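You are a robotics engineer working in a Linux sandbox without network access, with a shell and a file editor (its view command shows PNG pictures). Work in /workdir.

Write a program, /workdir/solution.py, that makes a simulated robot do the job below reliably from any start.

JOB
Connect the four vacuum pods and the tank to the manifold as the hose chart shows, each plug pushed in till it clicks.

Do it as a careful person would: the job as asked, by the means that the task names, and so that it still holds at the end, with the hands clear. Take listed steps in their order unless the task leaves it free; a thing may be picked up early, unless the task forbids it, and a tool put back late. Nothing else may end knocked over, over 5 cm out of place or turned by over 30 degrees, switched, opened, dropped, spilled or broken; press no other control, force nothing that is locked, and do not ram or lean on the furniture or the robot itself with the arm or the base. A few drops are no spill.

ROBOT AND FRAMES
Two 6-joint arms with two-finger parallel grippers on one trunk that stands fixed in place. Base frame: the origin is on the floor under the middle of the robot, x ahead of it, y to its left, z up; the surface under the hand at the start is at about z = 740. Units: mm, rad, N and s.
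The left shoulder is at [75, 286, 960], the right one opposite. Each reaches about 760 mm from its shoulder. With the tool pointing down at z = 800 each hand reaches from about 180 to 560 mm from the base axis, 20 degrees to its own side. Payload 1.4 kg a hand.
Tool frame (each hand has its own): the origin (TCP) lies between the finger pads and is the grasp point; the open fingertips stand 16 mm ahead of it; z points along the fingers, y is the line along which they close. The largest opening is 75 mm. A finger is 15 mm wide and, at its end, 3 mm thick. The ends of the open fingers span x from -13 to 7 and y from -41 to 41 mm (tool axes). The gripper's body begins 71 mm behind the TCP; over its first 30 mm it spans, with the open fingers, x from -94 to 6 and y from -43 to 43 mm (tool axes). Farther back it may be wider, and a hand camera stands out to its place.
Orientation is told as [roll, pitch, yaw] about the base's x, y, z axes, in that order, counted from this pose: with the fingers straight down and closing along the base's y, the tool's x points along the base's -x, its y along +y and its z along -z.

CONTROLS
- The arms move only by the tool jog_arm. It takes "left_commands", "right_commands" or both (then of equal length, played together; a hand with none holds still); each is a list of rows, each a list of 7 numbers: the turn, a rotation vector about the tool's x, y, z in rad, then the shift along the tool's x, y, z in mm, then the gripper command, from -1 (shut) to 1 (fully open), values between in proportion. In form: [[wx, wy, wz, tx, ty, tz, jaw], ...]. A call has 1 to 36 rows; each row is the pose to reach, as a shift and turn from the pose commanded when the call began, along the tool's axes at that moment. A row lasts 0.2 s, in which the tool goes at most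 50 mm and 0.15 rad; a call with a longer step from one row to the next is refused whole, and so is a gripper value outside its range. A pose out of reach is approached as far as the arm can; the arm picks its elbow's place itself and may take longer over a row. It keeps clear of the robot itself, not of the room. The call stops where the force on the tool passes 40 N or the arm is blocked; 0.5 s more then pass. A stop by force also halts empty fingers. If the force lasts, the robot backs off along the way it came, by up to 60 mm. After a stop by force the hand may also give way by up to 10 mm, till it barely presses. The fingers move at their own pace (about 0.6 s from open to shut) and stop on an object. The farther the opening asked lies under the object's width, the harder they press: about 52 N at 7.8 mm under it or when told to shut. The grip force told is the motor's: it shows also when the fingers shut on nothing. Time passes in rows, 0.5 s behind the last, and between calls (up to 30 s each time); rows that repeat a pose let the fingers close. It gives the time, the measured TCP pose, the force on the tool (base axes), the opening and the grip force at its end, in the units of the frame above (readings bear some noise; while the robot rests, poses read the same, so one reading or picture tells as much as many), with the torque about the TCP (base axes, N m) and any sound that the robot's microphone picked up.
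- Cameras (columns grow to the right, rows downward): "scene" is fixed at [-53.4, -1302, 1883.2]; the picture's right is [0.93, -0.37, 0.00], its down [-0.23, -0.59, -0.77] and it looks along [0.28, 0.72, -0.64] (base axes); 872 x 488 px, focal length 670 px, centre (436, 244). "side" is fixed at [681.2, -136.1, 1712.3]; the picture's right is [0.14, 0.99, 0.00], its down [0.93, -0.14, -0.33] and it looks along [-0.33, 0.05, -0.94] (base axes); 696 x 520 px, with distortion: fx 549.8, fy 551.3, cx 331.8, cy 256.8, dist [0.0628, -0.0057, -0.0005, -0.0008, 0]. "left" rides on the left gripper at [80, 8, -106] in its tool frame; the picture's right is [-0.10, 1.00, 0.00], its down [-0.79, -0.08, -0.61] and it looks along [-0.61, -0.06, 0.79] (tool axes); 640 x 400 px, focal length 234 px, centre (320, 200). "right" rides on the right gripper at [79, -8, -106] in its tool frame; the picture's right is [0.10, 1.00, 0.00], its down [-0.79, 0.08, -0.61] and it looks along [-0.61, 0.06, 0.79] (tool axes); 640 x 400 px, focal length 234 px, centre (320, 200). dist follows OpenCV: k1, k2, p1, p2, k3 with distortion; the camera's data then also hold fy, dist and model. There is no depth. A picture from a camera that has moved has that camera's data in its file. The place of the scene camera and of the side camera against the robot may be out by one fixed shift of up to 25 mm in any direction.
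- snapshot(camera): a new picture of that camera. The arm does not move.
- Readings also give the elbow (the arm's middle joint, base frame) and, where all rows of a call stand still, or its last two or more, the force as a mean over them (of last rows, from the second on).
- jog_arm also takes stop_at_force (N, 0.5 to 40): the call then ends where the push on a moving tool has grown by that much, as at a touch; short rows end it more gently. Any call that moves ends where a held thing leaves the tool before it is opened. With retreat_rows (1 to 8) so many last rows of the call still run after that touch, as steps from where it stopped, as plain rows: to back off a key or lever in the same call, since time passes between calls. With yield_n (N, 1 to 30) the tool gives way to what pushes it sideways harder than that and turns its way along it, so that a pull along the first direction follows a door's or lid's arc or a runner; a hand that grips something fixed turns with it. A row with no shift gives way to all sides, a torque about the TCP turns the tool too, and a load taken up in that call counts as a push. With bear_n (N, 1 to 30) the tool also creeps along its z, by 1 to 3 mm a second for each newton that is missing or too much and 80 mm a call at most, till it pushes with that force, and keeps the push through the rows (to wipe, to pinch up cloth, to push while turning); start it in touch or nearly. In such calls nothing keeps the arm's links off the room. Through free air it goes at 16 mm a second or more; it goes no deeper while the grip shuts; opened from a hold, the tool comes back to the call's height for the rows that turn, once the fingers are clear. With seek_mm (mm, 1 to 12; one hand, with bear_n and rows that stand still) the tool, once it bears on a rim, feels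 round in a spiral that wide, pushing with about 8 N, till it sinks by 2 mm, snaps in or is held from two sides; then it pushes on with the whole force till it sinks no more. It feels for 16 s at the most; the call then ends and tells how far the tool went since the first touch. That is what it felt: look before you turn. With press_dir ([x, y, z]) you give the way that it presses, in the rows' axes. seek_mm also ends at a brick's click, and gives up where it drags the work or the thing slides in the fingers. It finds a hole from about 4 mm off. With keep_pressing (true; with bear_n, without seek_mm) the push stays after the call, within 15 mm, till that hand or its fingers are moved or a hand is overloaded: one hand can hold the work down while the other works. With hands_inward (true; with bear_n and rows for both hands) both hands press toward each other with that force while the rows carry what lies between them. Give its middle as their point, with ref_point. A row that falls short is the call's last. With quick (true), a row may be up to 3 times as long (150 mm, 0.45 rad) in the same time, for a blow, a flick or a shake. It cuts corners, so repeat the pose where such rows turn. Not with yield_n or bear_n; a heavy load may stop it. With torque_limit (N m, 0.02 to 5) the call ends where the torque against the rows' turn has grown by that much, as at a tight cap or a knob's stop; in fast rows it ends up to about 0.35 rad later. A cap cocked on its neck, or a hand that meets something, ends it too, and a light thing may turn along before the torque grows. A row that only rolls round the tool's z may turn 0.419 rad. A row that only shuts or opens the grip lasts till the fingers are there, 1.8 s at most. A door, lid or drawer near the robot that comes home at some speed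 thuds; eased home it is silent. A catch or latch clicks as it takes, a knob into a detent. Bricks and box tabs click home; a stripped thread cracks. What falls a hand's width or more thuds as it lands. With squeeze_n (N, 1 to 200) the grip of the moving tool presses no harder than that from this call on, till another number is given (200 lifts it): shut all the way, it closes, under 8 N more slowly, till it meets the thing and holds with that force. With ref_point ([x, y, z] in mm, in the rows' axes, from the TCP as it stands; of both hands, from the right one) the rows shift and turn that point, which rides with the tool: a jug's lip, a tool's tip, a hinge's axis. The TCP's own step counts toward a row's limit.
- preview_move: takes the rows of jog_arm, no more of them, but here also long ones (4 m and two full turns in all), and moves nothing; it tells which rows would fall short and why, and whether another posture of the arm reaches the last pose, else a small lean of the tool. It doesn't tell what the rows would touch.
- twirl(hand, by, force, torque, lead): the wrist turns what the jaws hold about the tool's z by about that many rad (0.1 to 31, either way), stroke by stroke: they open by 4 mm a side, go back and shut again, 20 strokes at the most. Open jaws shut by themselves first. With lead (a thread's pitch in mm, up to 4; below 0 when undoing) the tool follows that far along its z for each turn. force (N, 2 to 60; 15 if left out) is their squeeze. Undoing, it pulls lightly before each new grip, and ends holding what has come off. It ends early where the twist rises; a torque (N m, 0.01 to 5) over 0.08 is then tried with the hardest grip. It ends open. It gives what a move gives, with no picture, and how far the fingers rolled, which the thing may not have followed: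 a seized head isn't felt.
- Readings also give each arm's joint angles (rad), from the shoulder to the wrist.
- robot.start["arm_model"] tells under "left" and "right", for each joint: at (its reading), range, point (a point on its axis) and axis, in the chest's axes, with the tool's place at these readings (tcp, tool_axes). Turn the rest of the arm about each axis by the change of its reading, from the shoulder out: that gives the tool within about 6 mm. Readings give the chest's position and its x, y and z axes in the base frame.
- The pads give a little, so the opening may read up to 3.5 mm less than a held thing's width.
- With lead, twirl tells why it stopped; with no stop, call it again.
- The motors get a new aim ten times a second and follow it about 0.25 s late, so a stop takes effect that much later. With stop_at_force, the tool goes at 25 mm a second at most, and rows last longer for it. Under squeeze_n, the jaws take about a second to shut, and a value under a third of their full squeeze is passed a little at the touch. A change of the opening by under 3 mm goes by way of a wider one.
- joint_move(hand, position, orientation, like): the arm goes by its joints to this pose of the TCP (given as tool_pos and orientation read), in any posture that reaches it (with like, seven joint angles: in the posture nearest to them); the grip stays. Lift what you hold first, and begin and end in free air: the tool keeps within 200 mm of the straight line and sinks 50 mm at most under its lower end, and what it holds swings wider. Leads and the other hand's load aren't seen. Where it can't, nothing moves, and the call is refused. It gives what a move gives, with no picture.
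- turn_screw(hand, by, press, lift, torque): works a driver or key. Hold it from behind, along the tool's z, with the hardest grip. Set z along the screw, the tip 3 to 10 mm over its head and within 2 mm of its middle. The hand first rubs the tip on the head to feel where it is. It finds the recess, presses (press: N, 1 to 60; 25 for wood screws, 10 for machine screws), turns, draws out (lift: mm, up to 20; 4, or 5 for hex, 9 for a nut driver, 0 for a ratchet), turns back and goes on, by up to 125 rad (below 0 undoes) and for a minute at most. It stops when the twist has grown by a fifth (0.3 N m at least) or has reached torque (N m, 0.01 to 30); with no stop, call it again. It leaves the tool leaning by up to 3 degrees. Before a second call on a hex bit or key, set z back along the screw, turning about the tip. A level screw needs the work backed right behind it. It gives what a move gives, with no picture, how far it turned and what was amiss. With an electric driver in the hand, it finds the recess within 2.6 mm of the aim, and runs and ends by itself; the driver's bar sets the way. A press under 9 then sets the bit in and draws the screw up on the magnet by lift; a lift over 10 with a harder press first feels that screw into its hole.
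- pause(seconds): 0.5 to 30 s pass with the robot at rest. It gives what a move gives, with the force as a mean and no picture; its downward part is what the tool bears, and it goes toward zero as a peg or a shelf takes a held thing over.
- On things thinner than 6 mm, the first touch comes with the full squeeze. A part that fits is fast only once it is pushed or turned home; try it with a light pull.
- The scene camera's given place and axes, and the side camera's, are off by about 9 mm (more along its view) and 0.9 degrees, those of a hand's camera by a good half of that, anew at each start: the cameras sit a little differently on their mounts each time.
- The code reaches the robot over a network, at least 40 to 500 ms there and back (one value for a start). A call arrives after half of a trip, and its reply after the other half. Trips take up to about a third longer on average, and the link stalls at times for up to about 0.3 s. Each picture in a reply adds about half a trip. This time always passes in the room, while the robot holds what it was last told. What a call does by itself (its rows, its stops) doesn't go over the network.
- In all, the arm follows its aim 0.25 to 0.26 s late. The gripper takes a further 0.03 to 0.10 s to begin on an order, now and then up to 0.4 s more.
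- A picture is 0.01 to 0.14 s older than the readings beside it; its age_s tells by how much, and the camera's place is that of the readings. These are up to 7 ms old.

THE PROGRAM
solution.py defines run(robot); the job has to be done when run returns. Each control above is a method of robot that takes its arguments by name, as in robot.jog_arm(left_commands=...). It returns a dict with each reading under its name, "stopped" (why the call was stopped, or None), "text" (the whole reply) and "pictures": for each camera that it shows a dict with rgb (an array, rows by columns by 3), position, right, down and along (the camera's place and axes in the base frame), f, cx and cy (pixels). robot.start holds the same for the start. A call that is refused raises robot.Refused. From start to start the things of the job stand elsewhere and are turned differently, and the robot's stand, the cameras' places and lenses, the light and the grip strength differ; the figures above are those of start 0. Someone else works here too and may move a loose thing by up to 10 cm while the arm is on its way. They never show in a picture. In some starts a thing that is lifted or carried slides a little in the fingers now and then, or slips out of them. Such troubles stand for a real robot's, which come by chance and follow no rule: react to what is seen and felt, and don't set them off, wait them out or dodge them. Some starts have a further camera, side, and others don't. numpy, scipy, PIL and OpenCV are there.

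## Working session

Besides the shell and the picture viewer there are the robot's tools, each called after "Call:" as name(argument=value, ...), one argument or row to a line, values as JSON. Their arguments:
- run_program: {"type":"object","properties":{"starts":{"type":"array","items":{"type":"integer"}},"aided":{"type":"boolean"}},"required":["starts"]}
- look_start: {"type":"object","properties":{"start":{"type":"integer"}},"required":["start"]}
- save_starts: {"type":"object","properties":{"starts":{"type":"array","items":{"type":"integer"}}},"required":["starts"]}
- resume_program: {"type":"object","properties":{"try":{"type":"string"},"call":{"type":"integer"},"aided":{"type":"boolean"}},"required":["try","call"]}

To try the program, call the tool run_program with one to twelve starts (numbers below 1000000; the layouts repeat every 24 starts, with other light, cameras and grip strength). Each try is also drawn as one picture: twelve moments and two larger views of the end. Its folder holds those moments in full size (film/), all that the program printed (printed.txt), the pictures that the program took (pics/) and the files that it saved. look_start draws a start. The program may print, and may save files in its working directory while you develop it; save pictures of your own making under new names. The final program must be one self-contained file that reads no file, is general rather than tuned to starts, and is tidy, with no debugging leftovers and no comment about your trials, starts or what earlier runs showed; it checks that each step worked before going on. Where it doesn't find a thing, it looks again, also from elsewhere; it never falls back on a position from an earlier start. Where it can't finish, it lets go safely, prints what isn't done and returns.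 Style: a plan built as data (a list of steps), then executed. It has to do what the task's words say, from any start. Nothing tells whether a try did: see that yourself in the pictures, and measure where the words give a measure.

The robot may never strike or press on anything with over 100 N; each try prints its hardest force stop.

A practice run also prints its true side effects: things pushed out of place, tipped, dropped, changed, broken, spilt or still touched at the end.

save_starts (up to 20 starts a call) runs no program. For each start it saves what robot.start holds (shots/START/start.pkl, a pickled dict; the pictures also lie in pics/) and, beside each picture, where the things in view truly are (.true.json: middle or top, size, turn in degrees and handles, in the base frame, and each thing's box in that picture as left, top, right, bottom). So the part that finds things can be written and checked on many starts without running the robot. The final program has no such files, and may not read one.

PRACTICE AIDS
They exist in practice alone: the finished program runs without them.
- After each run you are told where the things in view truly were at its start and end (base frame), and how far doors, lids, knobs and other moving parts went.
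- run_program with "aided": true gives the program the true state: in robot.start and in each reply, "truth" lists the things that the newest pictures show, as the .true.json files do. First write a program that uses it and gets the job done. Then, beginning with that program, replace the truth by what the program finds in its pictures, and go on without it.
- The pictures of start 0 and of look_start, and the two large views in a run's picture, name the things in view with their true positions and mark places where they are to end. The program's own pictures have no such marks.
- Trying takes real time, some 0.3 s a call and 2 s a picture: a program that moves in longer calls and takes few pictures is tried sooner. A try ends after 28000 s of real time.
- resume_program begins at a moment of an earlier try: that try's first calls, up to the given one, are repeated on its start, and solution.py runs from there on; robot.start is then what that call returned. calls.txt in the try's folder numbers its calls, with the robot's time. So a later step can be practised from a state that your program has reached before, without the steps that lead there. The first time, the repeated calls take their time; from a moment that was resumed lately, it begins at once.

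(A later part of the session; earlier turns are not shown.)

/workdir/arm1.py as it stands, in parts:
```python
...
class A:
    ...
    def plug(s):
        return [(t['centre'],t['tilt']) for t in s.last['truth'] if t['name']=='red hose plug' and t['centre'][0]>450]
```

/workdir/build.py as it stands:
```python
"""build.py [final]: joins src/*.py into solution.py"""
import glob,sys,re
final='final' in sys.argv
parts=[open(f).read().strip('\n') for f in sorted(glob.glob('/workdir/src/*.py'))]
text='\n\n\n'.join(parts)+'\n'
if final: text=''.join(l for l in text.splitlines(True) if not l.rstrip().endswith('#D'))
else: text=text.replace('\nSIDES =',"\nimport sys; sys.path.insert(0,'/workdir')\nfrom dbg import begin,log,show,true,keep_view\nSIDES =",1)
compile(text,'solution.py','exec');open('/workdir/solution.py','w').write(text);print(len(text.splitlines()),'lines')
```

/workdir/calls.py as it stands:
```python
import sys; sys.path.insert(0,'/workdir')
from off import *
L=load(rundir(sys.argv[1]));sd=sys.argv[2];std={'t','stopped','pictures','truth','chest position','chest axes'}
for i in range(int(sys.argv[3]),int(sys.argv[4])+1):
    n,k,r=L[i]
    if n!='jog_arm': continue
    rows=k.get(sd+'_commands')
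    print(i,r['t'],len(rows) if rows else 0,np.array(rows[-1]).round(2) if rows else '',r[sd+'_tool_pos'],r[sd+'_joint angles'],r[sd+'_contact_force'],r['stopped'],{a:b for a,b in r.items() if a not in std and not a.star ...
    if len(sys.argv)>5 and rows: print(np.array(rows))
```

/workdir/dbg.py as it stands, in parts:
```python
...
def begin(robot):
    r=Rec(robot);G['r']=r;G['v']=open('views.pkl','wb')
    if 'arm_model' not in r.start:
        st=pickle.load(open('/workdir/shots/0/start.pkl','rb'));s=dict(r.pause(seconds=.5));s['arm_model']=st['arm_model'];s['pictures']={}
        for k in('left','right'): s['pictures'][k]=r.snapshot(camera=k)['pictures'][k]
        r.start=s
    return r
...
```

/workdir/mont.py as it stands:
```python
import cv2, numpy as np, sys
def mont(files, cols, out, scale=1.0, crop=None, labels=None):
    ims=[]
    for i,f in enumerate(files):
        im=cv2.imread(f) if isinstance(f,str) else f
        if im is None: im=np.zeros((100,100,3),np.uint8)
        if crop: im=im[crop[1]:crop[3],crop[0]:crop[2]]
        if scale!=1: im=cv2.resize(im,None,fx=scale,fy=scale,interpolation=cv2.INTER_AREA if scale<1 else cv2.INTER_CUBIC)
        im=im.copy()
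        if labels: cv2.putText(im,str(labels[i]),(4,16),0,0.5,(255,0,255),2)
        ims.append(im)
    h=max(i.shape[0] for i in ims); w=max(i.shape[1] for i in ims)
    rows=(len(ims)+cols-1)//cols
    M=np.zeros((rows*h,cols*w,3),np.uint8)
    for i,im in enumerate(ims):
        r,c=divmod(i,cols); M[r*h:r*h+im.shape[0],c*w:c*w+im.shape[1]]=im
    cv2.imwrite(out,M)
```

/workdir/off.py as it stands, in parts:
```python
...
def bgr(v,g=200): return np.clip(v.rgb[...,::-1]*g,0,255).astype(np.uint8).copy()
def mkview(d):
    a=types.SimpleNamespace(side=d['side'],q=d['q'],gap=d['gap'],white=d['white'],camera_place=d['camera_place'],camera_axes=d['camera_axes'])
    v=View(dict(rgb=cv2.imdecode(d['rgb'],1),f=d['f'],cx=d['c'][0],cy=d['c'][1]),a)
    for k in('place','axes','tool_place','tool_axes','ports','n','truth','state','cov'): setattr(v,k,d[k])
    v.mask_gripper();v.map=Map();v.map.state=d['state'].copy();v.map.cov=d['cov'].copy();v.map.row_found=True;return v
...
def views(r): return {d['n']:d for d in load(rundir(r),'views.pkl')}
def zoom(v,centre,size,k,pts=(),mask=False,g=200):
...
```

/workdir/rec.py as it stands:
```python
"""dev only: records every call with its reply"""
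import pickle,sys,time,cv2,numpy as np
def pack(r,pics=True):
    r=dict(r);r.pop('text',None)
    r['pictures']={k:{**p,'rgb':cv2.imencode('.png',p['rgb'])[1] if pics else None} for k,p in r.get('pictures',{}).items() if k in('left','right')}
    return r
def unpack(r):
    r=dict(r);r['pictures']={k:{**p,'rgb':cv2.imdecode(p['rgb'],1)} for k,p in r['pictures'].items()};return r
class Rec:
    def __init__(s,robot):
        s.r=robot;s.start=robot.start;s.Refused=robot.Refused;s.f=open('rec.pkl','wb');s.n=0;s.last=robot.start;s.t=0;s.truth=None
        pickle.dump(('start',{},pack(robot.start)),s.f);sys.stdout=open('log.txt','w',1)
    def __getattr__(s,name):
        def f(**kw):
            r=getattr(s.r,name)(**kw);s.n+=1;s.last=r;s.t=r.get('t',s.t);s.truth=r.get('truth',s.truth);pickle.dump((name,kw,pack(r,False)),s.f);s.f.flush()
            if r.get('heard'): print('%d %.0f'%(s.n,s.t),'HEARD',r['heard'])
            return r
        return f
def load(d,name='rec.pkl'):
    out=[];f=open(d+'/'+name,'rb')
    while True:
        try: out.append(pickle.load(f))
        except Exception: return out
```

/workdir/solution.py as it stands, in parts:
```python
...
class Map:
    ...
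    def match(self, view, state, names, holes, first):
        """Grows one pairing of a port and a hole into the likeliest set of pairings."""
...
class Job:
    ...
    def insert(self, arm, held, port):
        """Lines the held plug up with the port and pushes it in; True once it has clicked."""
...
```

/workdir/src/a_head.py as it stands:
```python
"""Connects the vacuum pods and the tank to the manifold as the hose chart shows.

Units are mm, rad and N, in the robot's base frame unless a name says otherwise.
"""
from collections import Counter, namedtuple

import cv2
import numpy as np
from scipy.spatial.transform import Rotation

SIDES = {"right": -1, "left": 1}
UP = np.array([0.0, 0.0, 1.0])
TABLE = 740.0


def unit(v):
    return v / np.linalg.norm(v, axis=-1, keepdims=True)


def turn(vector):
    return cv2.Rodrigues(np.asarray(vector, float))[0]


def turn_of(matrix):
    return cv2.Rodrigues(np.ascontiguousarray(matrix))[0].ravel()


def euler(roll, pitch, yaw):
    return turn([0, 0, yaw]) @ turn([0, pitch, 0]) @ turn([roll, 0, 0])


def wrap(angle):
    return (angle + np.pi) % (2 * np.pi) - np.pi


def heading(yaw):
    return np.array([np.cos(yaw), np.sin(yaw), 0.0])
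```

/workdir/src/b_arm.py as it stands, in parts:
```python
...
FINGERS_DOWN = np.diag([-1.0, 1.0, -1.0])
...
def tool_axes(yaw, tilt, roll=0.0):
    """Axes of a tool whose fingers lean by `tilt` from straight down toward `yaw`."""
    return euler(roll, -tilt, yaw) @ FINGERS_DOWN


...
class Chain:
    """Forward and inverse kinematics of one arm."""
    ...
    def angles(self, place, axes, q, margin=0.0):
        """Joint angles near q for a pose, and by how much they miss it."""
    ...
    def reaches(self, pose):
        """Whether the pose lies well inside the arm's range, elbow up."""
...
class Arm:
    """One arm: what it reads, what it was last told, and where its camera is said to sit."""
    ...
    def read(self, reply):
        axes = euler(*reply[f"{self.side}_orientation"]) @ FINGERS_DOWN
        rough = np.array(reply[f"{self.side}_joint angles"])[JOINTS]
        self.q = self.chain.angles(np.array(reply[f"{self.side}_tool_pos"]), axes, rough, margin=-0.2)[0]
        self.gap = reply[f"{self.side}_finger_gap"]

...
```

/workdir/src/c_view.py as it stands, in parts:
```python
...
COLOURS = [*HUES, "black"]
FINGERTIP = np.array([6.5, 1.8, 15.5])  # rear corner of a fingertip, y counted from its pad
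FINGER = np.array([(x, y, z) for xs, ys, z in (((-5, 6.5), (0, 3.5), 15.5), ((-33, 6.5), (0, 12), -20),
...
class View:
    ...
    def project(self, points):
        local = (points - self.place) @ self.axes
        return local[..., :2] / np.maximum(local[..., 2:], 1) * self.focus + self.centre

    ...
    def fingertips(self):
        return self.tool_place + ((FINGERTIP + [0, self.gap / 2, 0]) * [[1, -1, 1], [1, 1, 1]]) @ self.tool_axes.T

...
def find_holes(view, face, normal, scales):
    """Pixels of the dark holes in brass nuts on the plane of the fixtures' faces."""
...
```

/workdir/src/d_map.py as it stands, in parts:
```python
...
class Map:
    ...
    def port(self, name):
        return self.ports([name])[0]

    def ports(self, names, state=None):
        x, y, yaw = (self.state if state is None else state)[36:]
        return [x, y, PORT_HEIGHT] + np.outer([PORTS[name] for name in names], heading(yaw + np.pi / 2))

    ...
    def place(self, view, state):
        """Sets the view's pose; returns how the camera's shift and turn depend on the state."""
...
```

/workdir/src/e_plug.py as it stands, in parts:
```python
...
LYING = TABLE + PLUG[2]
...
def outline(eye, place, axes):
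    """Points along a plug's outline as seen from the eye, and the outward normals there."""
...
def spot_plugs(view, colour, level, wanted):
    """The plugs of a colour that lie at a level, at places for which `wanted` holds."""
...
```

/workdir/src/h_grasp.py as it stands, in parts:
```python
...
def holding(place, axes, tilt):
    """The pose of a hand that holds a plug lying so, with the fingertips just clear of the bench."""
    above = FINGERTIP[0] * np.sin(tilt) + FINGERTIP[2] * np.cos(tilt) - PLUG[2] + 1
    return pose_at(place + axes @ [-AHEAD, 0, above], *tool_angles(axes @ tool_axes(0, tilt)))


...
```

View /workdir/v/a.png

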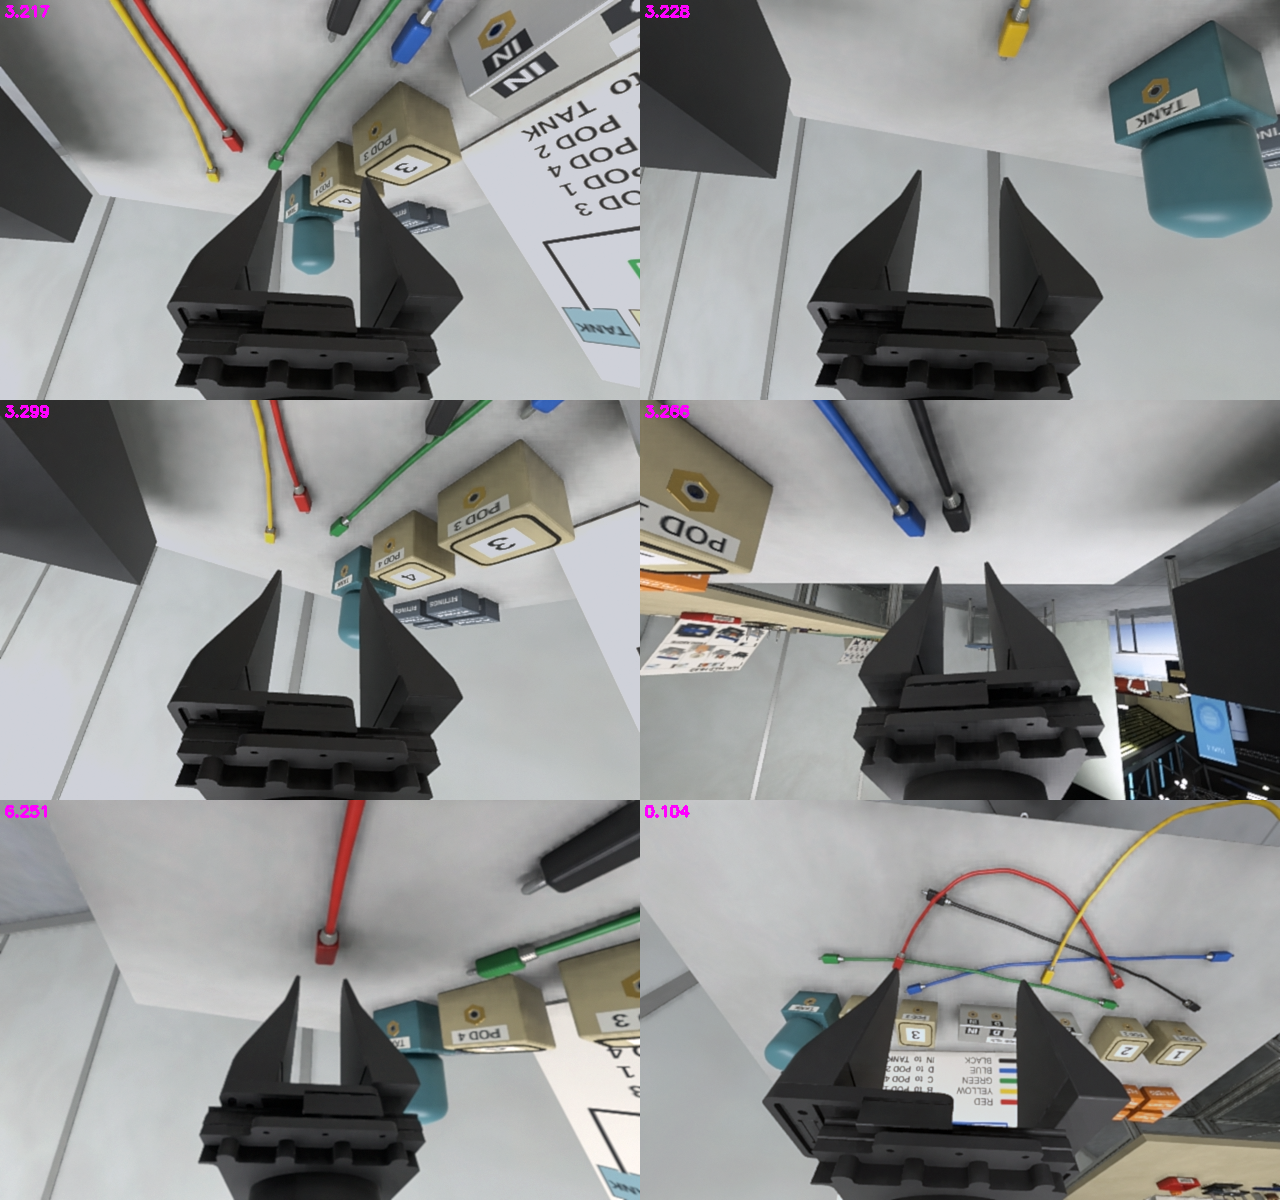

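```bash
cd /workdir
cat > /tmp/probe.py <<'E'
import sys,pickle; sys.path.insert(0,'/workdir')
exec(''.join(open('/workdir/src/'+f).read()+'\n' for f in('a_head.py','b_arm.py')))
import re
def run(robot):
    sys.stdout=open('log.txt','w',1);st=robot.start;out=[]
    def extra(r): return [l for l in r['text'].split('\n') if not re.match(r'(left|right|chest|t:)',l)]
    for side,g in SIDES.items():
        ch=Chain(st,side);p0=np.array(st[side+'_tool_pos']);R0=euler(*st[side+'_orientation'])@FINGERS_DOWN
        def row(p,R,p0=p0,R0=R0): return [float(a) for a in(*turn_of(R0.T@R),*(R0.T@(p-p0)),1)]
        rng=np.random.default_rng(1);n=0
        while n<450:
            pose=np.array([rng.uniform(170,480),g*rng.uniform(60,500),0,-g*rng.uniform(-2.3,2.3),np.radians(rng.choice([0,20,35,35,35,42])),0]);pose[2]=rng.choice([757,757,837])
            if not ch.reaches(pose): continue
            R=tool_axes(*pose[3:]);w=pose[:3]-200*R[:,2]-ch.points[0];sw=np.arctan2(w[1],w[0])
            q=ch.angles(pose[:3],R,np.array([sw,.5,1.8,.6,1.57,np.clip(sw-pose[3],-2,2)]))[0]
            if q[2]<2.0 and rng.random()<.85: continue
            mid=np.array([380,g*250,930.])
            r=robot.preview_move(**{side+'_commands':[row(mid,tool_axes(pose[3]/2,pose[4]/2)),row(pose[:3],R)]});n+=1
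            out.append((side,pose,q,r['text'],{k:v for k,v in r.items() if k!='text'}))
    pickle.dump(out,open('out.pkl','wb'))
    r=st
    for rows in([[0,0,0,40*k,0,25*k,1] for k in range(1,8)],[[0,0,0,0,0,0,1]]*2,[[0,0,0,-20,0,0,1]]*2,[[0,0,0,-20,0,0,1]]*2):
        r=robot.jog_arm(right_commands=rows);print(r['right_tool_pos'],r['right_joint angles'],r['stopped'],extra(r),[k for k in r if not k.startswith(('left','right'))])
E
cp /tmp/probe.py solution.py
```

```text
(no output)
```

Call:
run_program(
  starts=[0],
)

```text
start 0: the program ran to its end; ended at 171 s after 904 calls; force stops 0; side effects: none; picture: runs/016_start0/film.png
truly, at the start (base frame, mm): red hose middle [384.0, -190.0, 746.0]; red hose plug middle [330.0, 63.0, 748.0], turned -66.0 degrees; red hose plug middle [397.0, -451.0, 747.0], turned 107.0 degrees; yellow hose middle [265.0, -76.0, 744.0]; yellow hose plug middle [246.0, 185.0, 747.0], turned 17.0 degrees; yellow hose plug middle [285.0, -337.0, 747.0], turned 152.0 degrees; green hose middle [449.0, -162.0, 746.0]; green hose plug middle [486.0, 97.0, 747.0], turned 95.0 degrees; green hose plug middle [439.0, -422.0, 747.0], turned 82.0 degrees; blue hose middle [414.0, -31.0, 744.0]; blue hose plug middle [370.0, 227.0, 747.0], turned 100.0 degrees; blue hose plug middle [489.0, -280.0, 747.0], turned 139.0 degrees; black hose middle [387.0, 11.0, 746.0]; black hose plug middle [474.0, 256.0, 747.0], turned 45.0 degrees; black hose plug middle [330.0, -241.0, 747.0], turned 156.0 degrees; hose chart middle [765.0, -195.0, 873.0], turned -85.0 degrees
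truly, at the end (base frame, mm): red hose middle [384.0, -190.0, 746.0]; red hose plug middle [330.0, 63.0, 748.0], turned -66.0 degrees; red hose plug middle [397.0, -451.0, 747.0], turned 107.0 degrees; yellow hose middle [265.0, -76.0, 744.0]; yellow hose plug middle [246.0, 185.0, 747.0], turned 17.0 degrees; yellow hose plug middle [285.0, -337.0, 747.0], turned 152.0 degrees; green hose middle [449.0, -162.0, 746.0]; green hose plug middle [486.0, 97.0, 747.0], turned 95.0 degrees; green hose plug middle [439.0, -422.0, 747.0], turned 82.0 degrees; blue hose middle [414.0, -31.0, 744.0]; blue hose plug middle [370.0, 227.0, 747.0], turned 100.0 degrees; blue hose plug middle [489.0, -280.0, 747.0], turned 139.0 degrees; black hose middle [387.0, 11.0, 746.0]; black hose plug middle [474.0, 256.0, 747.0], turned 45.0 degrees; black hose plug middle [330.0, -241.0, 747.0], turned 156.0 degrees
```

```bash
cd /workdir; cat runs/016_start0/log.txt | cut -c1-500; python - <<'E'
import pickle,re,collections,numpy as np
np.set_printoptions(suppress=True,linewidth=200,precision=2)
O=pickle.load(open('/workdir/runs/016_start0/out.pkl','rb'))
C=collections.Counter(re.sub(r'-?[\d.]+','#',o[3]) for o in O)
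for k,v in C.most_common(8): print(v,k[:420].replace('\n',' / '))
print(O[0][4])
E
```

```text
[165.4, -208.1, 876.8] [0.546, -0.29, 0.0, 2.492, 0.946, 1.56, 0.524] None [] ['stopped', 'text', 't', 'chest position', 'chest axes', 'pictures']
[167.3, -206.4, 876.4] [0.546, -0.29, 0.0, 2.492, 0.935, 1.56, 0.529] None [] ['stopped', 'text', 't', 'chest position', 'chest axes', 'pictures']
[185.6, -204.8, 874.8] [0.503, -0.213, 0.0, 2.445, 0.908, 1.56, 0.503] None [] ['stopped', 'text', 't', 'chest position', 'chest axes', 'pictures']
[205.5, -204.7, 874.6] [0.459, -0.14, 0.0, 2.388, 0.892, 1.562, 0.457] None [] ['stopped', 'text', 't', 'chest position', 'chest axes', 'pictures']
758 every row is in reach
46 right hand would fall short: row # (row #: the arm would meet the robot's body; short by # mm and # rad; no clear posture reaches the last pose from here; it does with the tool turned by [#, #, #] rad about the base axes)
41 left hand would fall short: row # (row #: the arm would meet the robot's body; short by # mm and # rad; no clear posture reaches the last pose from here; it does with the tool turned by [#, #, #] rad about the base axes)
26 right hand would fall short: row # (row #: the arm would meet the robot's body; short by # mm and # rad; no clear posture reaches the last pose from here)
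17 left hand would fall short: row # (row #: the arm would meet the robot's body; short by # mm and # rad; no clear posture reaches the last pose from here)
6 right hand would fall short: row # (row #: the arm would meet the other arm; short by # mm and # rad; no clear posture reaches the last pose from here; it does with the tool turned by [#, #, #] rad about the base axes)
4 left hand would fall short: row # (row #: the arm would meet the robot's body; short by # mm and # rad; another posture of the arm reaches the last pose)
2 right hand would fall short: row # (row #: the arm would meet the robot's body; short by # mm and # rad; another posture of the arm reaches the last pose)
{'stopped': None, 'every row is in reach': '', 'pictures': {}}
```

```bash
cd /workdir; cat > /tmp/a.py <<'E'
import sys,re,pickle; sys.path.insert(0,'/workdir')
from off import *
O=pickle.load(open('/workdir/runs/016_start0/out.pkl','rb'));st=pickle.load(open('/workdir/shots/0/start.pkl','rb'))
A={s:Arm(st,s) for s in SIDES}
X=[];Y=[]
for sd,pose,q,t,_ in O:
    if 'other arm' in t: continue
    m=re.search(r'short by ([\d.]+) mm and ([\d.]+)',t);X.append((sd,pose,q));Y.append(float(m[1])+100*float(m[2]) if m else 0)
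Y=np.array(Y);bad=Y>0
im=np.full((520,1100,3),255,np.uint8)
for (sd,pose,q),y in zip(X,Y):
    a=A[sd];R=tool_axes(*pose[3:]);c=pose[:3]+R@(a.camera_place+a.camera_axes@[0,0,-15]);col=(0,0,255) if y else (0,160,0)
    g=SIDES[sd]
    cv2.circle(im,(int(g*c[1]*.8)+20,int((520-c[0]))),2+int(pose[2]>800),col,-1 if pose[2]<800 else 1)
    cv2.circle(im,(int(560+(q[2]-1.5)*330),int(260-q[3]*180)),2,col,-1)
for x in(100,200,300,400): cv2.line(im,(0,520-x),(520,520-x),(200,200,200));cv2.putText(im,str(x),(0,520-x),0,.4,(0,0,0))
for x in(2,2.5,2.7,3): cv2.line(im,(int(560+(x-1.5)*330),0),(int(560+(x-1.5)*330),520),(200,200,200));cv2.putText(im,str(x),(int(560+(x-1.5)*330),510),0,.4,(0,0,0))
cv2.imwrite('v/a.png',im)
for (sd,pose,q),y in sorted(zip(X,Y),key=lambda a:a[0][2][2]):
    if y and q[2]<2.62: print(sd,pose[:3].round(),np.degrees(pose[3:5]).round(),q,y)
E
python /tmp/a.py | head -50
```

```text
left [271.00 118.00 837.00] [44.00 42.00] [0.99 0.27 2.18 0.85 2.29 1.82] 3.0
left [240.00  62.00 757.00] [33.00 35.00] [1.12 0.51 2.20 0.52 2.18 1.73] 102.2
left [260.00  65.00 757.00] [16.00 20.00] [0.91 0.45 2.25 0.31 1.90 1.18] 50.5
right [260.00 -65.00 757.00] [-16.00  20.00] [0.91 0.45 2.25 0.31 1.90 1.18] 50.5
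left [276.00  67.00 757.00] [21.00 35.00] [1.01 0.48 2.27 0.26 2.17 1.33] 85.7
right [276.00 -67.00 757.00] [-21.00  35.00] [1.01 0.48 2.27 0.26 2.17 1.33] 85.7
left [290.00  78.00 757.00] [17.00 35.00] [0.95 0.45 2.32 0.15 2.15 1.18] 75.7
right [290.00 -78.00 757.00] [-17.00  35.00] [0.95 0.45 2.32 0.15 2.15 1.18] 75.7
right [ 304.00 -105.00  757.00] [-25.00  35.00] [0.86 0.44 2.33 0.17 2.15 1.23] 24.5
left [209.00  62.00 837.00] [-78.00  20.00] [ 0.99  0.06  2.36  0.39  1.45 -0.35] 10.7
right [188.00 -82.00 837.00] [129.00  20.00] [ 0.98  0.04  2.37  0.62  1.24 -1.25] 47.0
left [177.00  78.00 757.00] [10.00  0.00] [0.93 0.40 2.37 0.37 1.57 1.10] 6.0
right [177.00 -78.00 757.00] [-10.00   0.00] [0.93 0.40 2.37 0.37 1.57 1.10] 6.0
right [311.00 -64.00 757.00] [ 5.00 35.00] [ 0.88  0.44  2.38 -0.14  1.99  0.69] 22.7
left [211.00  93.00 757.00] [28.00 35.00] [1.18 0.39 2.41 0.40 2.18 1.68] 105.2
right [211.00 -93.00 757.00] [-28.00  35.00] [1.18 0.39 2.41 0.40 2.18 1.68] 105.2
left [197.00 138.00 757.00] [-35.00   0.00] [0.83 0.36 2.43 0.35 1.57 0.21] 13.7
left [297.00 150.00 757.00] [36.00 35.00] [0.77 0.39 2.43 0.21 2.17 1.36] 8.7
right [ 297.00 -150.00  757.00] [-36.00  35.00] [0.77 0.39 2.43 0.21 2.17 1.36] 9.7
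right [217.00 -81.00 757.00] [-17.00  35.00] [1.17 0.37 2.45 0.25 2.18 1.44] 104.5
right [202.00 -62.00 757.00] [126.00  35.00] [ 0.82  0.37  2.45  0.18  0.97 -1.33] 65.5
right [298.00 -64.00 757.00] [15.00 35.00] [ 0.88  0.41  2.46 -0.24  1.92  0.54] 50.2
left [298.00  64.00 757.00] [-15.00  35.00] [ 0.89  0.41  2.46 -0.24  1.92  0.54] 49.2
right [ 251.00 -176.00  757.00] [-56.00  35.00] [0.83 0.36 2.47 0.47 2.16 1.86] 52.5
left [179.00 102.00 757.00] [45.00 20.00] [1.10 0.32 2.47 0.46 1.90 1.90] 77.5
right [ 179.00 -102.00  757.00] [-45.00  20.00] [1.10 0.32 2.47 0.46 1.90 1.90] 77.5
left [184.00 183.00 837.00] [-39.00   0.00] [ 0.74 -0.04  2.47  0.71  1.57  0.06] 17.7
right [196.00 -81.00 757.00] [122.00  20.00] [ 0.96  0.31  2.48  0.21  1.25 -1.14] 86.7
right [ 192.00 -129.00  837.00] [125.00  20.00] [ 0.84 -0.09  2.49  0.65  1.23 -1.32] 37.2
right [ 275.00 -109.00  757.00] [-14.00  35.00] [0.92 0.36 2.49 0.02 2.13 1.09] 81.5
left [225.00 445.00 757.00] [-47.00  35.00] [-0.99  0.34  2.50  0.45  0.98 -1.85] 25.5
right [ 225.00 -445.00  757.00] [47.00 35.00] [-0.99  0.34  2.50  0.45  0.98 -1.85] 24.5
left [204.00 476.00 757.00] [-46.00  20.00] [-0.95  0.29  2.51  0.41  1.23 -1.77] 47.2
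left [195.00 468.00 757.00] [-32.00  42.00] [-1.25  0.38  2.51  0.46  0.86 -1.90] 73.7
right [ 217.00 -139.00  757.00] [128.00  35.00] [ 0.53  0.33  2.53  0.38  0.97 -1.73] 38.2
right [ 206.00 -178.00  837.00] [-43.00  35.00] [ 1.01 -0.08  2.53  0.82  2.17  1.80] 9.7
left [221.00 439.00 757.00] [-41.00  42.00] [-1.08  0.37  2.54  0.44  0.86 -1.88] 38.2
left [204.00 446.00 837.00] [-28.00  35.00] [-1.09 -0.10  2.55  0.70  0.96 -1.59] 6.0
right [211.00 -82.00 757.00] [72.00 20.00] [ 0.95  0.29  2.55 -0.02  1.47 -0.29] 42.0
right [ 204.00 -446.00  837.00] [28.00 35.00] [-1.09 -0.10  2.55  0.70  0.96 -1.59] 6.0
left [195.00  88.00 837.00] [-109.00   35.00] [ 0.79 -0.09  2.55  0.37  1.03 -1.03] 26.0
left [208.00 146.00 837.00] [-95.00  20.00] [ 0.75 -0.16  2.56  0.52  1.30 -0.88] 7.7
right [ 199.00 -121.00  837.00] [114.00  35.00] [ 0.66 -0.11  2.56  0.52  0.98 -1.28] 23.0
left [177.00 112.00 757.00] [37.00  0.00] [0.82 0.28 2.56 0.30 1.57 1.46] 42.5
right [201.00 -72.00 757.00] [113.00  35.00] [ 0.81  0.31  2.58 -0.02  1.02 -1.09] 60.7
left [201.00  72.00 757.00] [-113.00   35.00] [ 0.81  0.30  2.58 -0.01  1.02 -1.09] 58.7
left [233.00 185.00 757.00] [49.00 35.00] [0.87 0.29 2.59 0.37 2.17 1.76] 85.7
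right [ 233.00 -185.00  757.00] [-49.00  35.00] [0.87 0.29 2.59 0.37 2.17 1.76] 83.7
right [ 260.00 -140.00  757.00] [41.00 20.00] [ 0.67  0.26  2.59 -0.06  1.55 -0.05] 21.5
left [199.00 385.00 837.00] [-72.00  20.00] [-0.64 -0.22  2.60  0.88  1.24 -1.91] 23.2
```

View /workdir/v/a.png

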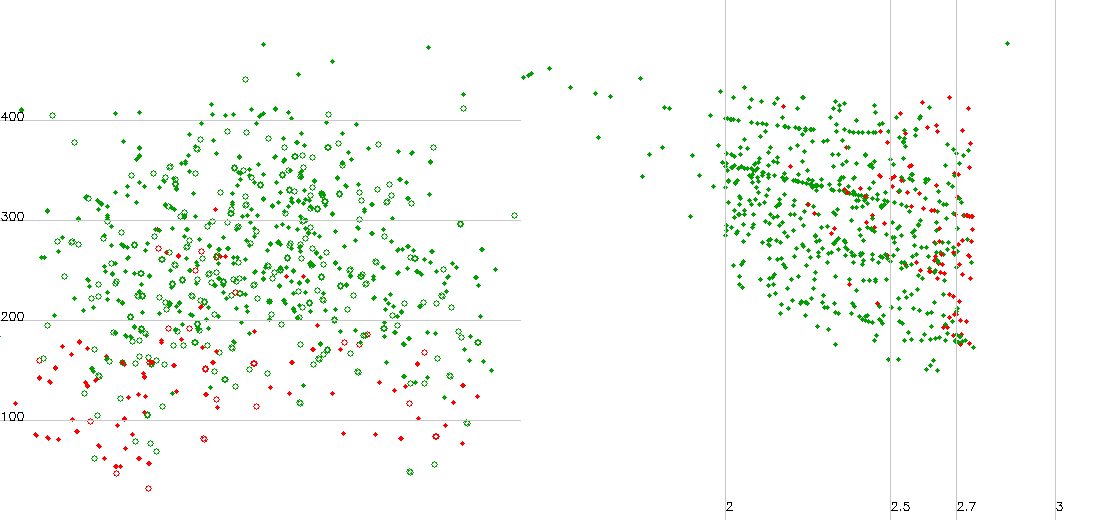

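```bash
cd /workdir; cat > /tmp/probe.py <<'E'
import sys,pickle; sys.path.insert(0,'/workdir')
log=keep_view=None
exec(''.join(open('/workdir/src/'+f).read()+'\n' for f in('a_head.py','b_arm.py','c_view.py','d_map.py','e_plug.py','g_body.py','h_grasp.py')))
import re
def run(robot):
    sys.stdout=open('log.txt','w',1);st=robot.start;side='right'
    ch=Chain(st,side);p0=np.array(st[side+'_tool_pos']);R0=euler(*st[side+'_orientation'])@FINGERS_DOWN
    def row(p,R): return [float(a) for a in(*turn_of(R0.T@R),*(R0.T@(p-p0)),-.6)]
    robot.jog_arm(left_commands=[[0,0,0,0,45*k,-5*k,1] for k in range(1,8)])
    for tilt in(28,35,42):
      for gap,up in((60,35),(42,0),(25,0),(10,0)):
        o=''
        for y in range(-500,1,50):
            pose=holding(np.array([420-24-gap,y,771+up]),np.eye(3),np.radians(tilt));R=tool_axes(*pose[3:])
            w=pose[:3]-200*R[:,2]-ch.points[0];sw=np.arctan2(w[1],w[0]);q=ch.angles(pose[:3],R,np.array([sw,.5,1.8,.6,1.57,sw]))[0]
            t=robot.preview_move(right_commands=[row(np.array([420,y,900.]),R),row(pose[:3],R)])['text'];m=re.search(r'short by ([\d.]+) mm',t)
            o+=' %.2f/%-3s'%(q[2],m[1] if m else '.')
        print(tilt,gap,o)
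    print(robot.preview_move(right_commands=[[0,0,0,0,500,0,1]],left_commands=[[0,0,0,0,100,0,1]]))
E
cp /tmp/probe.py solution.py
```

```text
(no output)
```

Call:
run_program(
  starts=[0],
)

```text
start 0: the program ran to its end; ended at 24 s after 134 calls; force stops 0; side effects: none; picture: runs/017_start0/film.png
truly, at the start (base frame, mm): red hose middle [384.0, -190.0, 746.0]; red hose plug middle [330.0, 63.0, 748.0], turned -66.0 degrees; red hose plug middle [397.0, -451.0, 747.0], turned 107.0 degrees; yellow hose middle [265.0, -76.0, 744.0]; yellow hose plug middle [246.0, 185.0, 747.0], turned 17.0 degrees; yellow hose plug middle [285.0, -337.0, 747.0], turned 152.0 degrees; green hose middle [449.0, -162.0, 746.0]; green hose plug middle [486.0, 97.0, 747.0], turned 95.0 degrees; green hose plug middle [439.0, -422.0, 747.0], turned 82.0 degrees; blue hose middle [414.0, -31.0, 744.0]; blue hose plug middle [370.0, 227.0, 747.0], turned 100.0 degrees; blue hose plug middle [489.0, -280.0, 747.0], turned 139.0 degrees; black hose middle [387.0, 11.0, 746.0]; black hose plug middle [474.0, 256.0, 747.0], turned 45.0 degrees; black hose plug middle [330.0, -241.0, 747.0], turned 156.0 degrees; hose chart middle [765.0, -195.0, 873.0], turned -85.0 degrees
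truly, at the end (base frame, mm): red hose middle [384.0, -190.0, 746.0]; red hose plug middle [330.0, 63.0, 748.0], turned -66.0 degrees; red hose plug middle [397.0, -451.0, 747.0], turned 107.0 degrees; yellow hose middle [265.0, -76.0, 744.0]; yellow hose plug middle [246.0, 185.0, 747.0], turned 17.0 degrees; yellow hose plug middle [285.0, -337.0, 747.0], turned 152.0 degrees; green hose middle [449.0, -162.0, 746.0]; green hose plug middle [486.0, 97.0, 747.0], turned 95.0 degrees; green hose plug middle [439.0, -422.0, 747.0], turned 82.0 degrees; blue hose middle [414.0, -31.0, 744.0]; blue hose plug middle [370.0, 227.0, 747.0], turned 100.0 degrees; blue hose plug middle [489.0, -280.0, 747.0], turned 139.0 degrees; black hose middle [387.0, 11.0, 746.0]; black hose plug middle [474.0, 256.0, 747.0], turned 45.0 degrees; black hose plug middle [330.0, -241.0, 747.0], turned 156.0 degrees; hose chart middle [765.0, -195.0, 873.0], turned -85.0 degrees
```

```bash
cd /workdir; cat runs/017_start0/log.txt | cut -c1-700
```

```text
28 60  2.26/.   2.40/.   2.51/.   2.57/.   2.60/.   2.57/.   2.51/.   2.40/.   2.26/.   2.09/.   1.90/.  
28 42  2.25/.   2.38/.   2.49/.   2.55/.   2.58/.   2.55/.   2.49/.   2.38/.   2.25/.   2.08/.   1.88/.  
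28 25  2.19/.   2.32/.   2.42/.   2.49/.   2.51/.   2.49/.   2.42/.   2.32/.   2.19/.   2.03/.   1.83/.  
28 10  2.14/.   2.27/.   2.36/.   2.42/.   2.44/.   2.42/.   2.36/.   2.27/.   2.14/.   1.97/.   1.78/.  
35 60  2.36/.   2.51/.   2.62/.   2.69/.   2.72/.   2.69/.   2.62/.   2.51/.   2.36/.   2.19/.   1.99/.  
35 42  2.35/.   2.50/.   2.61/.   2.68/.   2.70/.   2.68/.   2.61/.   2.50/.   2.35/.   2.18/.   1.98/.  
35 25  2.30/.   2.44/.   2.54/.   2.61/.   2.63/.   2.61/.   2.54/.   2.44/.   2.30/.   2.13/.   1.93/.  
35 10  2.25/.   2.38/.   2.49/.   2.55/.   2.57/.   2.55/.   2.49/.   2.38/.   2.25/.   2.08/.   1.89/.  
42 60  2.46/.   2.61/.   2.73/.   2.81/.   2.84/.   2.81/.   2.73/.   2.61/.   2.46/.   2.28/.   2.08/.  
42 42  2.45/.   2.60/.   2.72/.   2.79/.   2.82/.   2.79/.   2.72/.   2.60/.   2.45/.   2.27/.   2.07/.  
42 25  2.40/.   2.54/.   2.65/.   2.73/.   2.75/.   2.73/.   2.65/.   2.54/.   2.40/.   2.23/.   2.03/.  
42 10  2.35/.   2.49/.   2.60/.   2.67/.   2.69/.   2.67/.   2.60/.   2.49/.   2.35/.   2.18/.   1.99/.  
{'stopped': None, 'text': 'right hand would fall short: row 1 (row 1: joint 4 at its end (1 is at the shoulder); short by 308.0 mm and 0.0 rad; no clear posture reaches the last pose from here)', 'right hand would fall short': 'row 1 (row 1: joint 4 at its end (1 is at the shoulder); short by 308.0 mm and 0.0 rad; no clear posture reaches the last pose from here)', 'pictures': {}}
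```

```bash
cd /workdir; cat > /tmp/a.py <<'E'
import sys,re; sys.path.insert(0,'/workdir')
from off import *
from scipy.optimize import least_squares
def tips(v):
    value=np.minimum(v.value,.9);found=[]
    for u,w in v.project(v.fingertips()).round().astype(int):
        w+=7;patch=value[w-22:w+1,u-9:u+10];ground,finger=.85*np.percentile(patch,70),1.2*np.percentile(patch,2)
        if ground<.55 or patch[:10].min()<.6: return None
        cover=np.clip((ground-patch)/max(ground-finger,.1),0,1);width=cover.sum(1);k=np.nonzero(width<2)[0][-1]
        if k>19: return None
        ac=cover[k+1:k+3].sum(0);found.append([u-9+ac@np.arange(19)/ac.sum(),w-22+k+(2-width[k])/(width[k+1]-width[k])])
    return np.array(found)
for r in('015_start0','015_start3','015_start6'):
    V=views(r)
    for sd in SIDES:
        X=[]
        for d in V.values():
            if d['side']==sd and d['gap']>20:
                v=mkview(d);t=tips(v)
                if t is not None:
                    pr=v.project(v.fingertips());X.append([v.gap,np.linalg.norm(t[0]-t[1]),np.linalg.norm(pr[0]-pr[1]),*(t-pr).mean(0)])
        X=np.array(X)
        if len(X)<2: continue
        a=np.polyfit(X[:,0],X[:,1],1);b=np.polyfit(X[:,0],X[:,2],1)
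        print(r,sd,len(X),sorted(set(X[:,0].round(-1))),'slope %.3f model %.3f halfoffset %.2f'%(a[0],b[0],a[1]/a[0]/2),'res %.2f'%np.std(X[:,1]-np.polyval(a,X[:,0])),X[:,3:].mean(0))
E
python /tmp/a.py
```

```text
015_start0 right 4 [30.0, 50.0] slope 1.665 model 1.634 halfoffset 1.42 res 0.10 [0.04 0.20]
015_start0 left 7 [30.0, 40.0, 50.0, 80.0] slope 1.600 model 1.599 halfoffset 1.76 res 0.17 [0.07 0.12]
015_start3 right 4 [30.0, 50.0, 70.0] slope 1.662 model 1.652 halfoffset 1.63 res 0.33 [ 0.06 -0.27]
015_start3 left 3 [30.0, 80.0] slope 1.673 model 1.609 halfoffset 1.16 res 0.34 [ 0.67 -0.64]
015_start6 right 11 [30.0, 50.0, 70.0, 80.0] slope 1.526 model 1.520 halfoffset 1.60 res 0.18 [-0.03  0.02]
015_start6 left 3 [30.0, 80.0] slope 1.532 model 1.555 halfoffset 1.83 res 0.77 [ 0.28 -0.31]
```

```bash
cd /workdir; sed -i 's/FINGERTIP = np.array(\[6.5, 1.8, 15.5\])/FINGERTIP = np.array([6.5, 1.55, 15.5])/' src/c_view.py; cat > /tmp/a.py <<'E'
import sys,re; sys.path.insert(0,'/workdir')
from off import *
ims=[]
for r,ns,col in(('015_start3',(42,50),'red'),('015_start0',(37,39),'red'),('015_start0',(143,152),'blue')):
    V=views(r)
    for n in ns:
        v=mkview(V[n]);H=find_holes(v,v.map.port('C'),v.map.inward,(1.,));P=v.project(v.map.ports(v.ports))
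        res=np.array([H[np.argmin(np.linalg.norm(H-p,axis=1))]-p for p in P])
        T=[t for t in v.truth if t['name']==col+' hose plug' and t['centre'][2]>760][0]
        X=420 if '3' in r[-1] else 520;Y=25 if X==420 else -75
        c=np.array(T['centre'])-[X,Y,771]+v.map.port('C')
        print(r,n,v.ports,'res',res.ravel().round(1),'cam',v.place,'tcp',v.tool_place,'plug(map)',c,T)
        ims.append(zoom(v,v.project(v.tool_place+v.tool_axes@[0,0,12]),(52,76),4,[(v.project(outline(v.place,c-[1,0,0],np.eye(3))[0]),(255,0,255))],g=260))
mont(ims,6,'v/a.png')
E
python /tmp/a.py
```

```text
015_start3 42 ['D', 'IN', 'C', 'B', 'A', 'POD 2', 'POD 1'] res [-0.10 -0.00 -0.10  0.00  0.10  0.00  0.20  0.10  0.20 -0.00  0.00  0.10 -0.00 -0.00] cam [206.40 138.85 851.76] tcp [332.07 148.87 807.91] plug(map) [330.41 149.30 798.00] {'name': 'red hose plug', 'centre': [329.0, 148.0, 798.0], 'size': [15.0, 15.0, 46.0], 'yaw': -105.0, 'tilt': 90, 'foot_top_z': [790.0, 805.0]}
015_start3 50 ['D', 'C', 'B', 'IN', 'POD 2', 'POD 1'] res [ 0.10  0.10  0.10 -0.00  0.10 -0.00 -0.10  0.10  0.10 -0.00 -0.10  0.00] cam [226.12 111.28 824.39] tcp [352.22 118.55 781.19] plug(map) [351.50 118.41 771.00] {'name': 'red hose plug', 'centre': [350.0, 117.0, 771.0], 'size': [15.0, 15.0, 46.0], 'yaw': -71.0, 'tilt': 90, 'foot_top_z': [764.0, 779.0]}
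015_start0 37 ['POD 2', 'A', 'B', 'C', 'D', 'IN', 'POD 1'] res [ 0.00 -0.00  0.10  0.00  0.00  0.00 -0.00 -0.10  0.10 -0.10 -0.10  0.00  0.00  0.10] cam [291.54  44.69 852.80] tcp [420.72  54.33 814.75] plug(map) [421.74  55.61 806.00] {'name': 'red hose plug', 'centre': [432.0, 50.0, 806.0], 'size': [15.0, 15.0, 46.0], 'yaw': -122.0, 'tilt': 89, 'foot_top_z': [799.0, 814.0]}
015_start0 39 ['POD 1', 'POD 2', 'B', 'C', 'D', 'IN'] res [-0.00  0.00 -0.00  0.00  0.10 -0.10  0.00 -0.00  0.00  0.00 -0.10  0.00] cam [309.15  14.93 819.88] tcp [438.56  21.20 781.94] plug(map) [439.71  22.58 774.00] {'name': 'red hose plug', 'centre': [450.0, 17.0, 774.0], 'size': [15.0, 15.0, 46.0], 'yaw': -146.0, 'tilt': 89, 'foot_top_z': [766.0, 782.0]}
015_start0 143 ['B', 'A', 'C', 'D', 'IN', 'POD 2', 'POD 1'] res [-0.00  0.10  0.10  0.00  0.00  0.00  0.10 -0.00 -0.00  0.00 -0.00 -0.10 -0.10 -0.10] cam [285.46 180.15 854.19] tcp [418.65 177.34 816.05] plug(map) [417.74 178.04 806.00] {'name': 'blue hose plug', 'centre': [428.0, 173.0, 806.0], 'size': [15.0, 15.0, 46.0], 'yaw': -32.0, 'tilt': 92, 'foot_top_z': [798.0, 814.0]}
015_start0 152 ['POD 1', 'POD 2', 'A', 'B', 'C', 'D', 'IN'] res [-0.00 -0.00 -0.30 -0.00 -0.20 -0.00 -0.20  0.00 -0.10 -0.00  0.00  0.00  0.20 -0.00] cam [305.82 146.13 818.75] tcp [438.97 145.04 780.37] plug(map) [438.64 146.33 771.00] {'name': 'blue hose plug', 'centre': [449.0, 141.0, 771.0], 'size': [15.0, 15.0, 46.0], 'yaw': -17.0, 'tilt': 91, 'foot_top_z': [763.0, 779.0]}
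```

View /workdir/v/a.png

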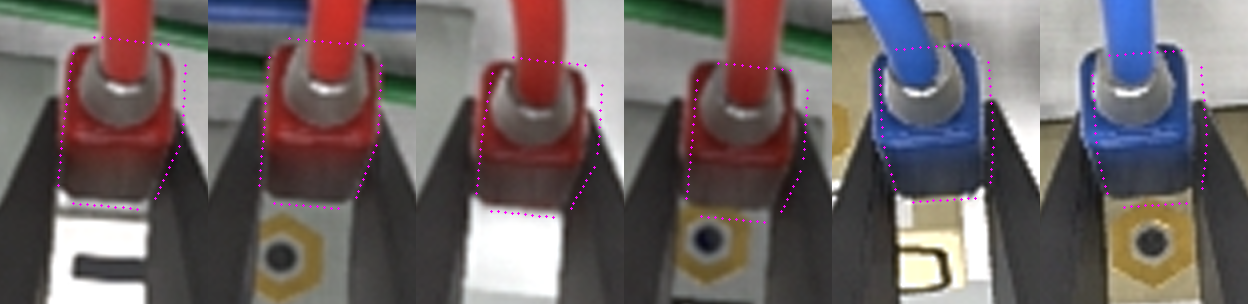

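```bash
cd /workdir; cat > /tmp/a.py <<'E'
import sys,re; sys.path.insert(0,'/workdir')
from off import *
C=[]
for r in('015_start0','015_start3','015_start6'):
    for n,d in views(r).items():
        if len(d['ports'])<4: continue
        v=mkview(d)
        for c in COLOURS[:4]:
            for p in spot_plugs(v,c,LYING,lambda P:np.linalg.norm(P-v.place)<210):
                ray=unit(p.place-v.place)
                if abs(ray@p.axes[:,0])<.25 and p.fit>.75: C.append((np.linalg.norm(p.place-v.place),r,n,c,v,p))
        if len(C)>25: break
C.sort(key=lambda c:c[0]);ims=[];lab=[];used=set()
for D,r,n,c,v,p in C:
    if (r,c,round(p.place[1]/30),round(D/25)) in used: continue
    used.add((r,c,round(p.place[1]/30),round(D/25)))
    ray=unit(p.place-v.place);up=unit(np.cross(ray,p.axes[:,0]));a=np.arange(-32,32,.1);b=np.arange(-14,14,.1)
    P=p.place+a[None,:,None]*p.axes[:,0]+b[:,None,None]*up
    im=cv2.remap(bgr(v,230),v.project(P).astype(np.float32),None,cv2.INTER_CUBIC)
    for x in(-22,-14,0,14,24): cv2.line(im,(320+10*x,0),(320+10*x,280),(255,0,255))
    T=min([t for t in v.truth if t['name']==c+' hose plug'],key=lambda t:np.linalg.norm(t['centre']-p.place));X,Y={'0':(520,-75),'3':(420,25),'6':(520,-25)}[r[-1]]
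    tc=euler(0,0,v.map.yaw)@(np.array(T['centre'])-[X,Y,771])+v.map.port('C')
    ims.append(im);lab.append('%s %d D%.0f el%.0f true %s'%(r[-1],n,D,np.degrees(np.arcsin(-ray[2])),((tc-p.place)@p.axes).round(1)))
mont(ims[:6],2,'v/a.png',labels=lab)
E
python /tmp/a.py
```

```text
(no output)
```

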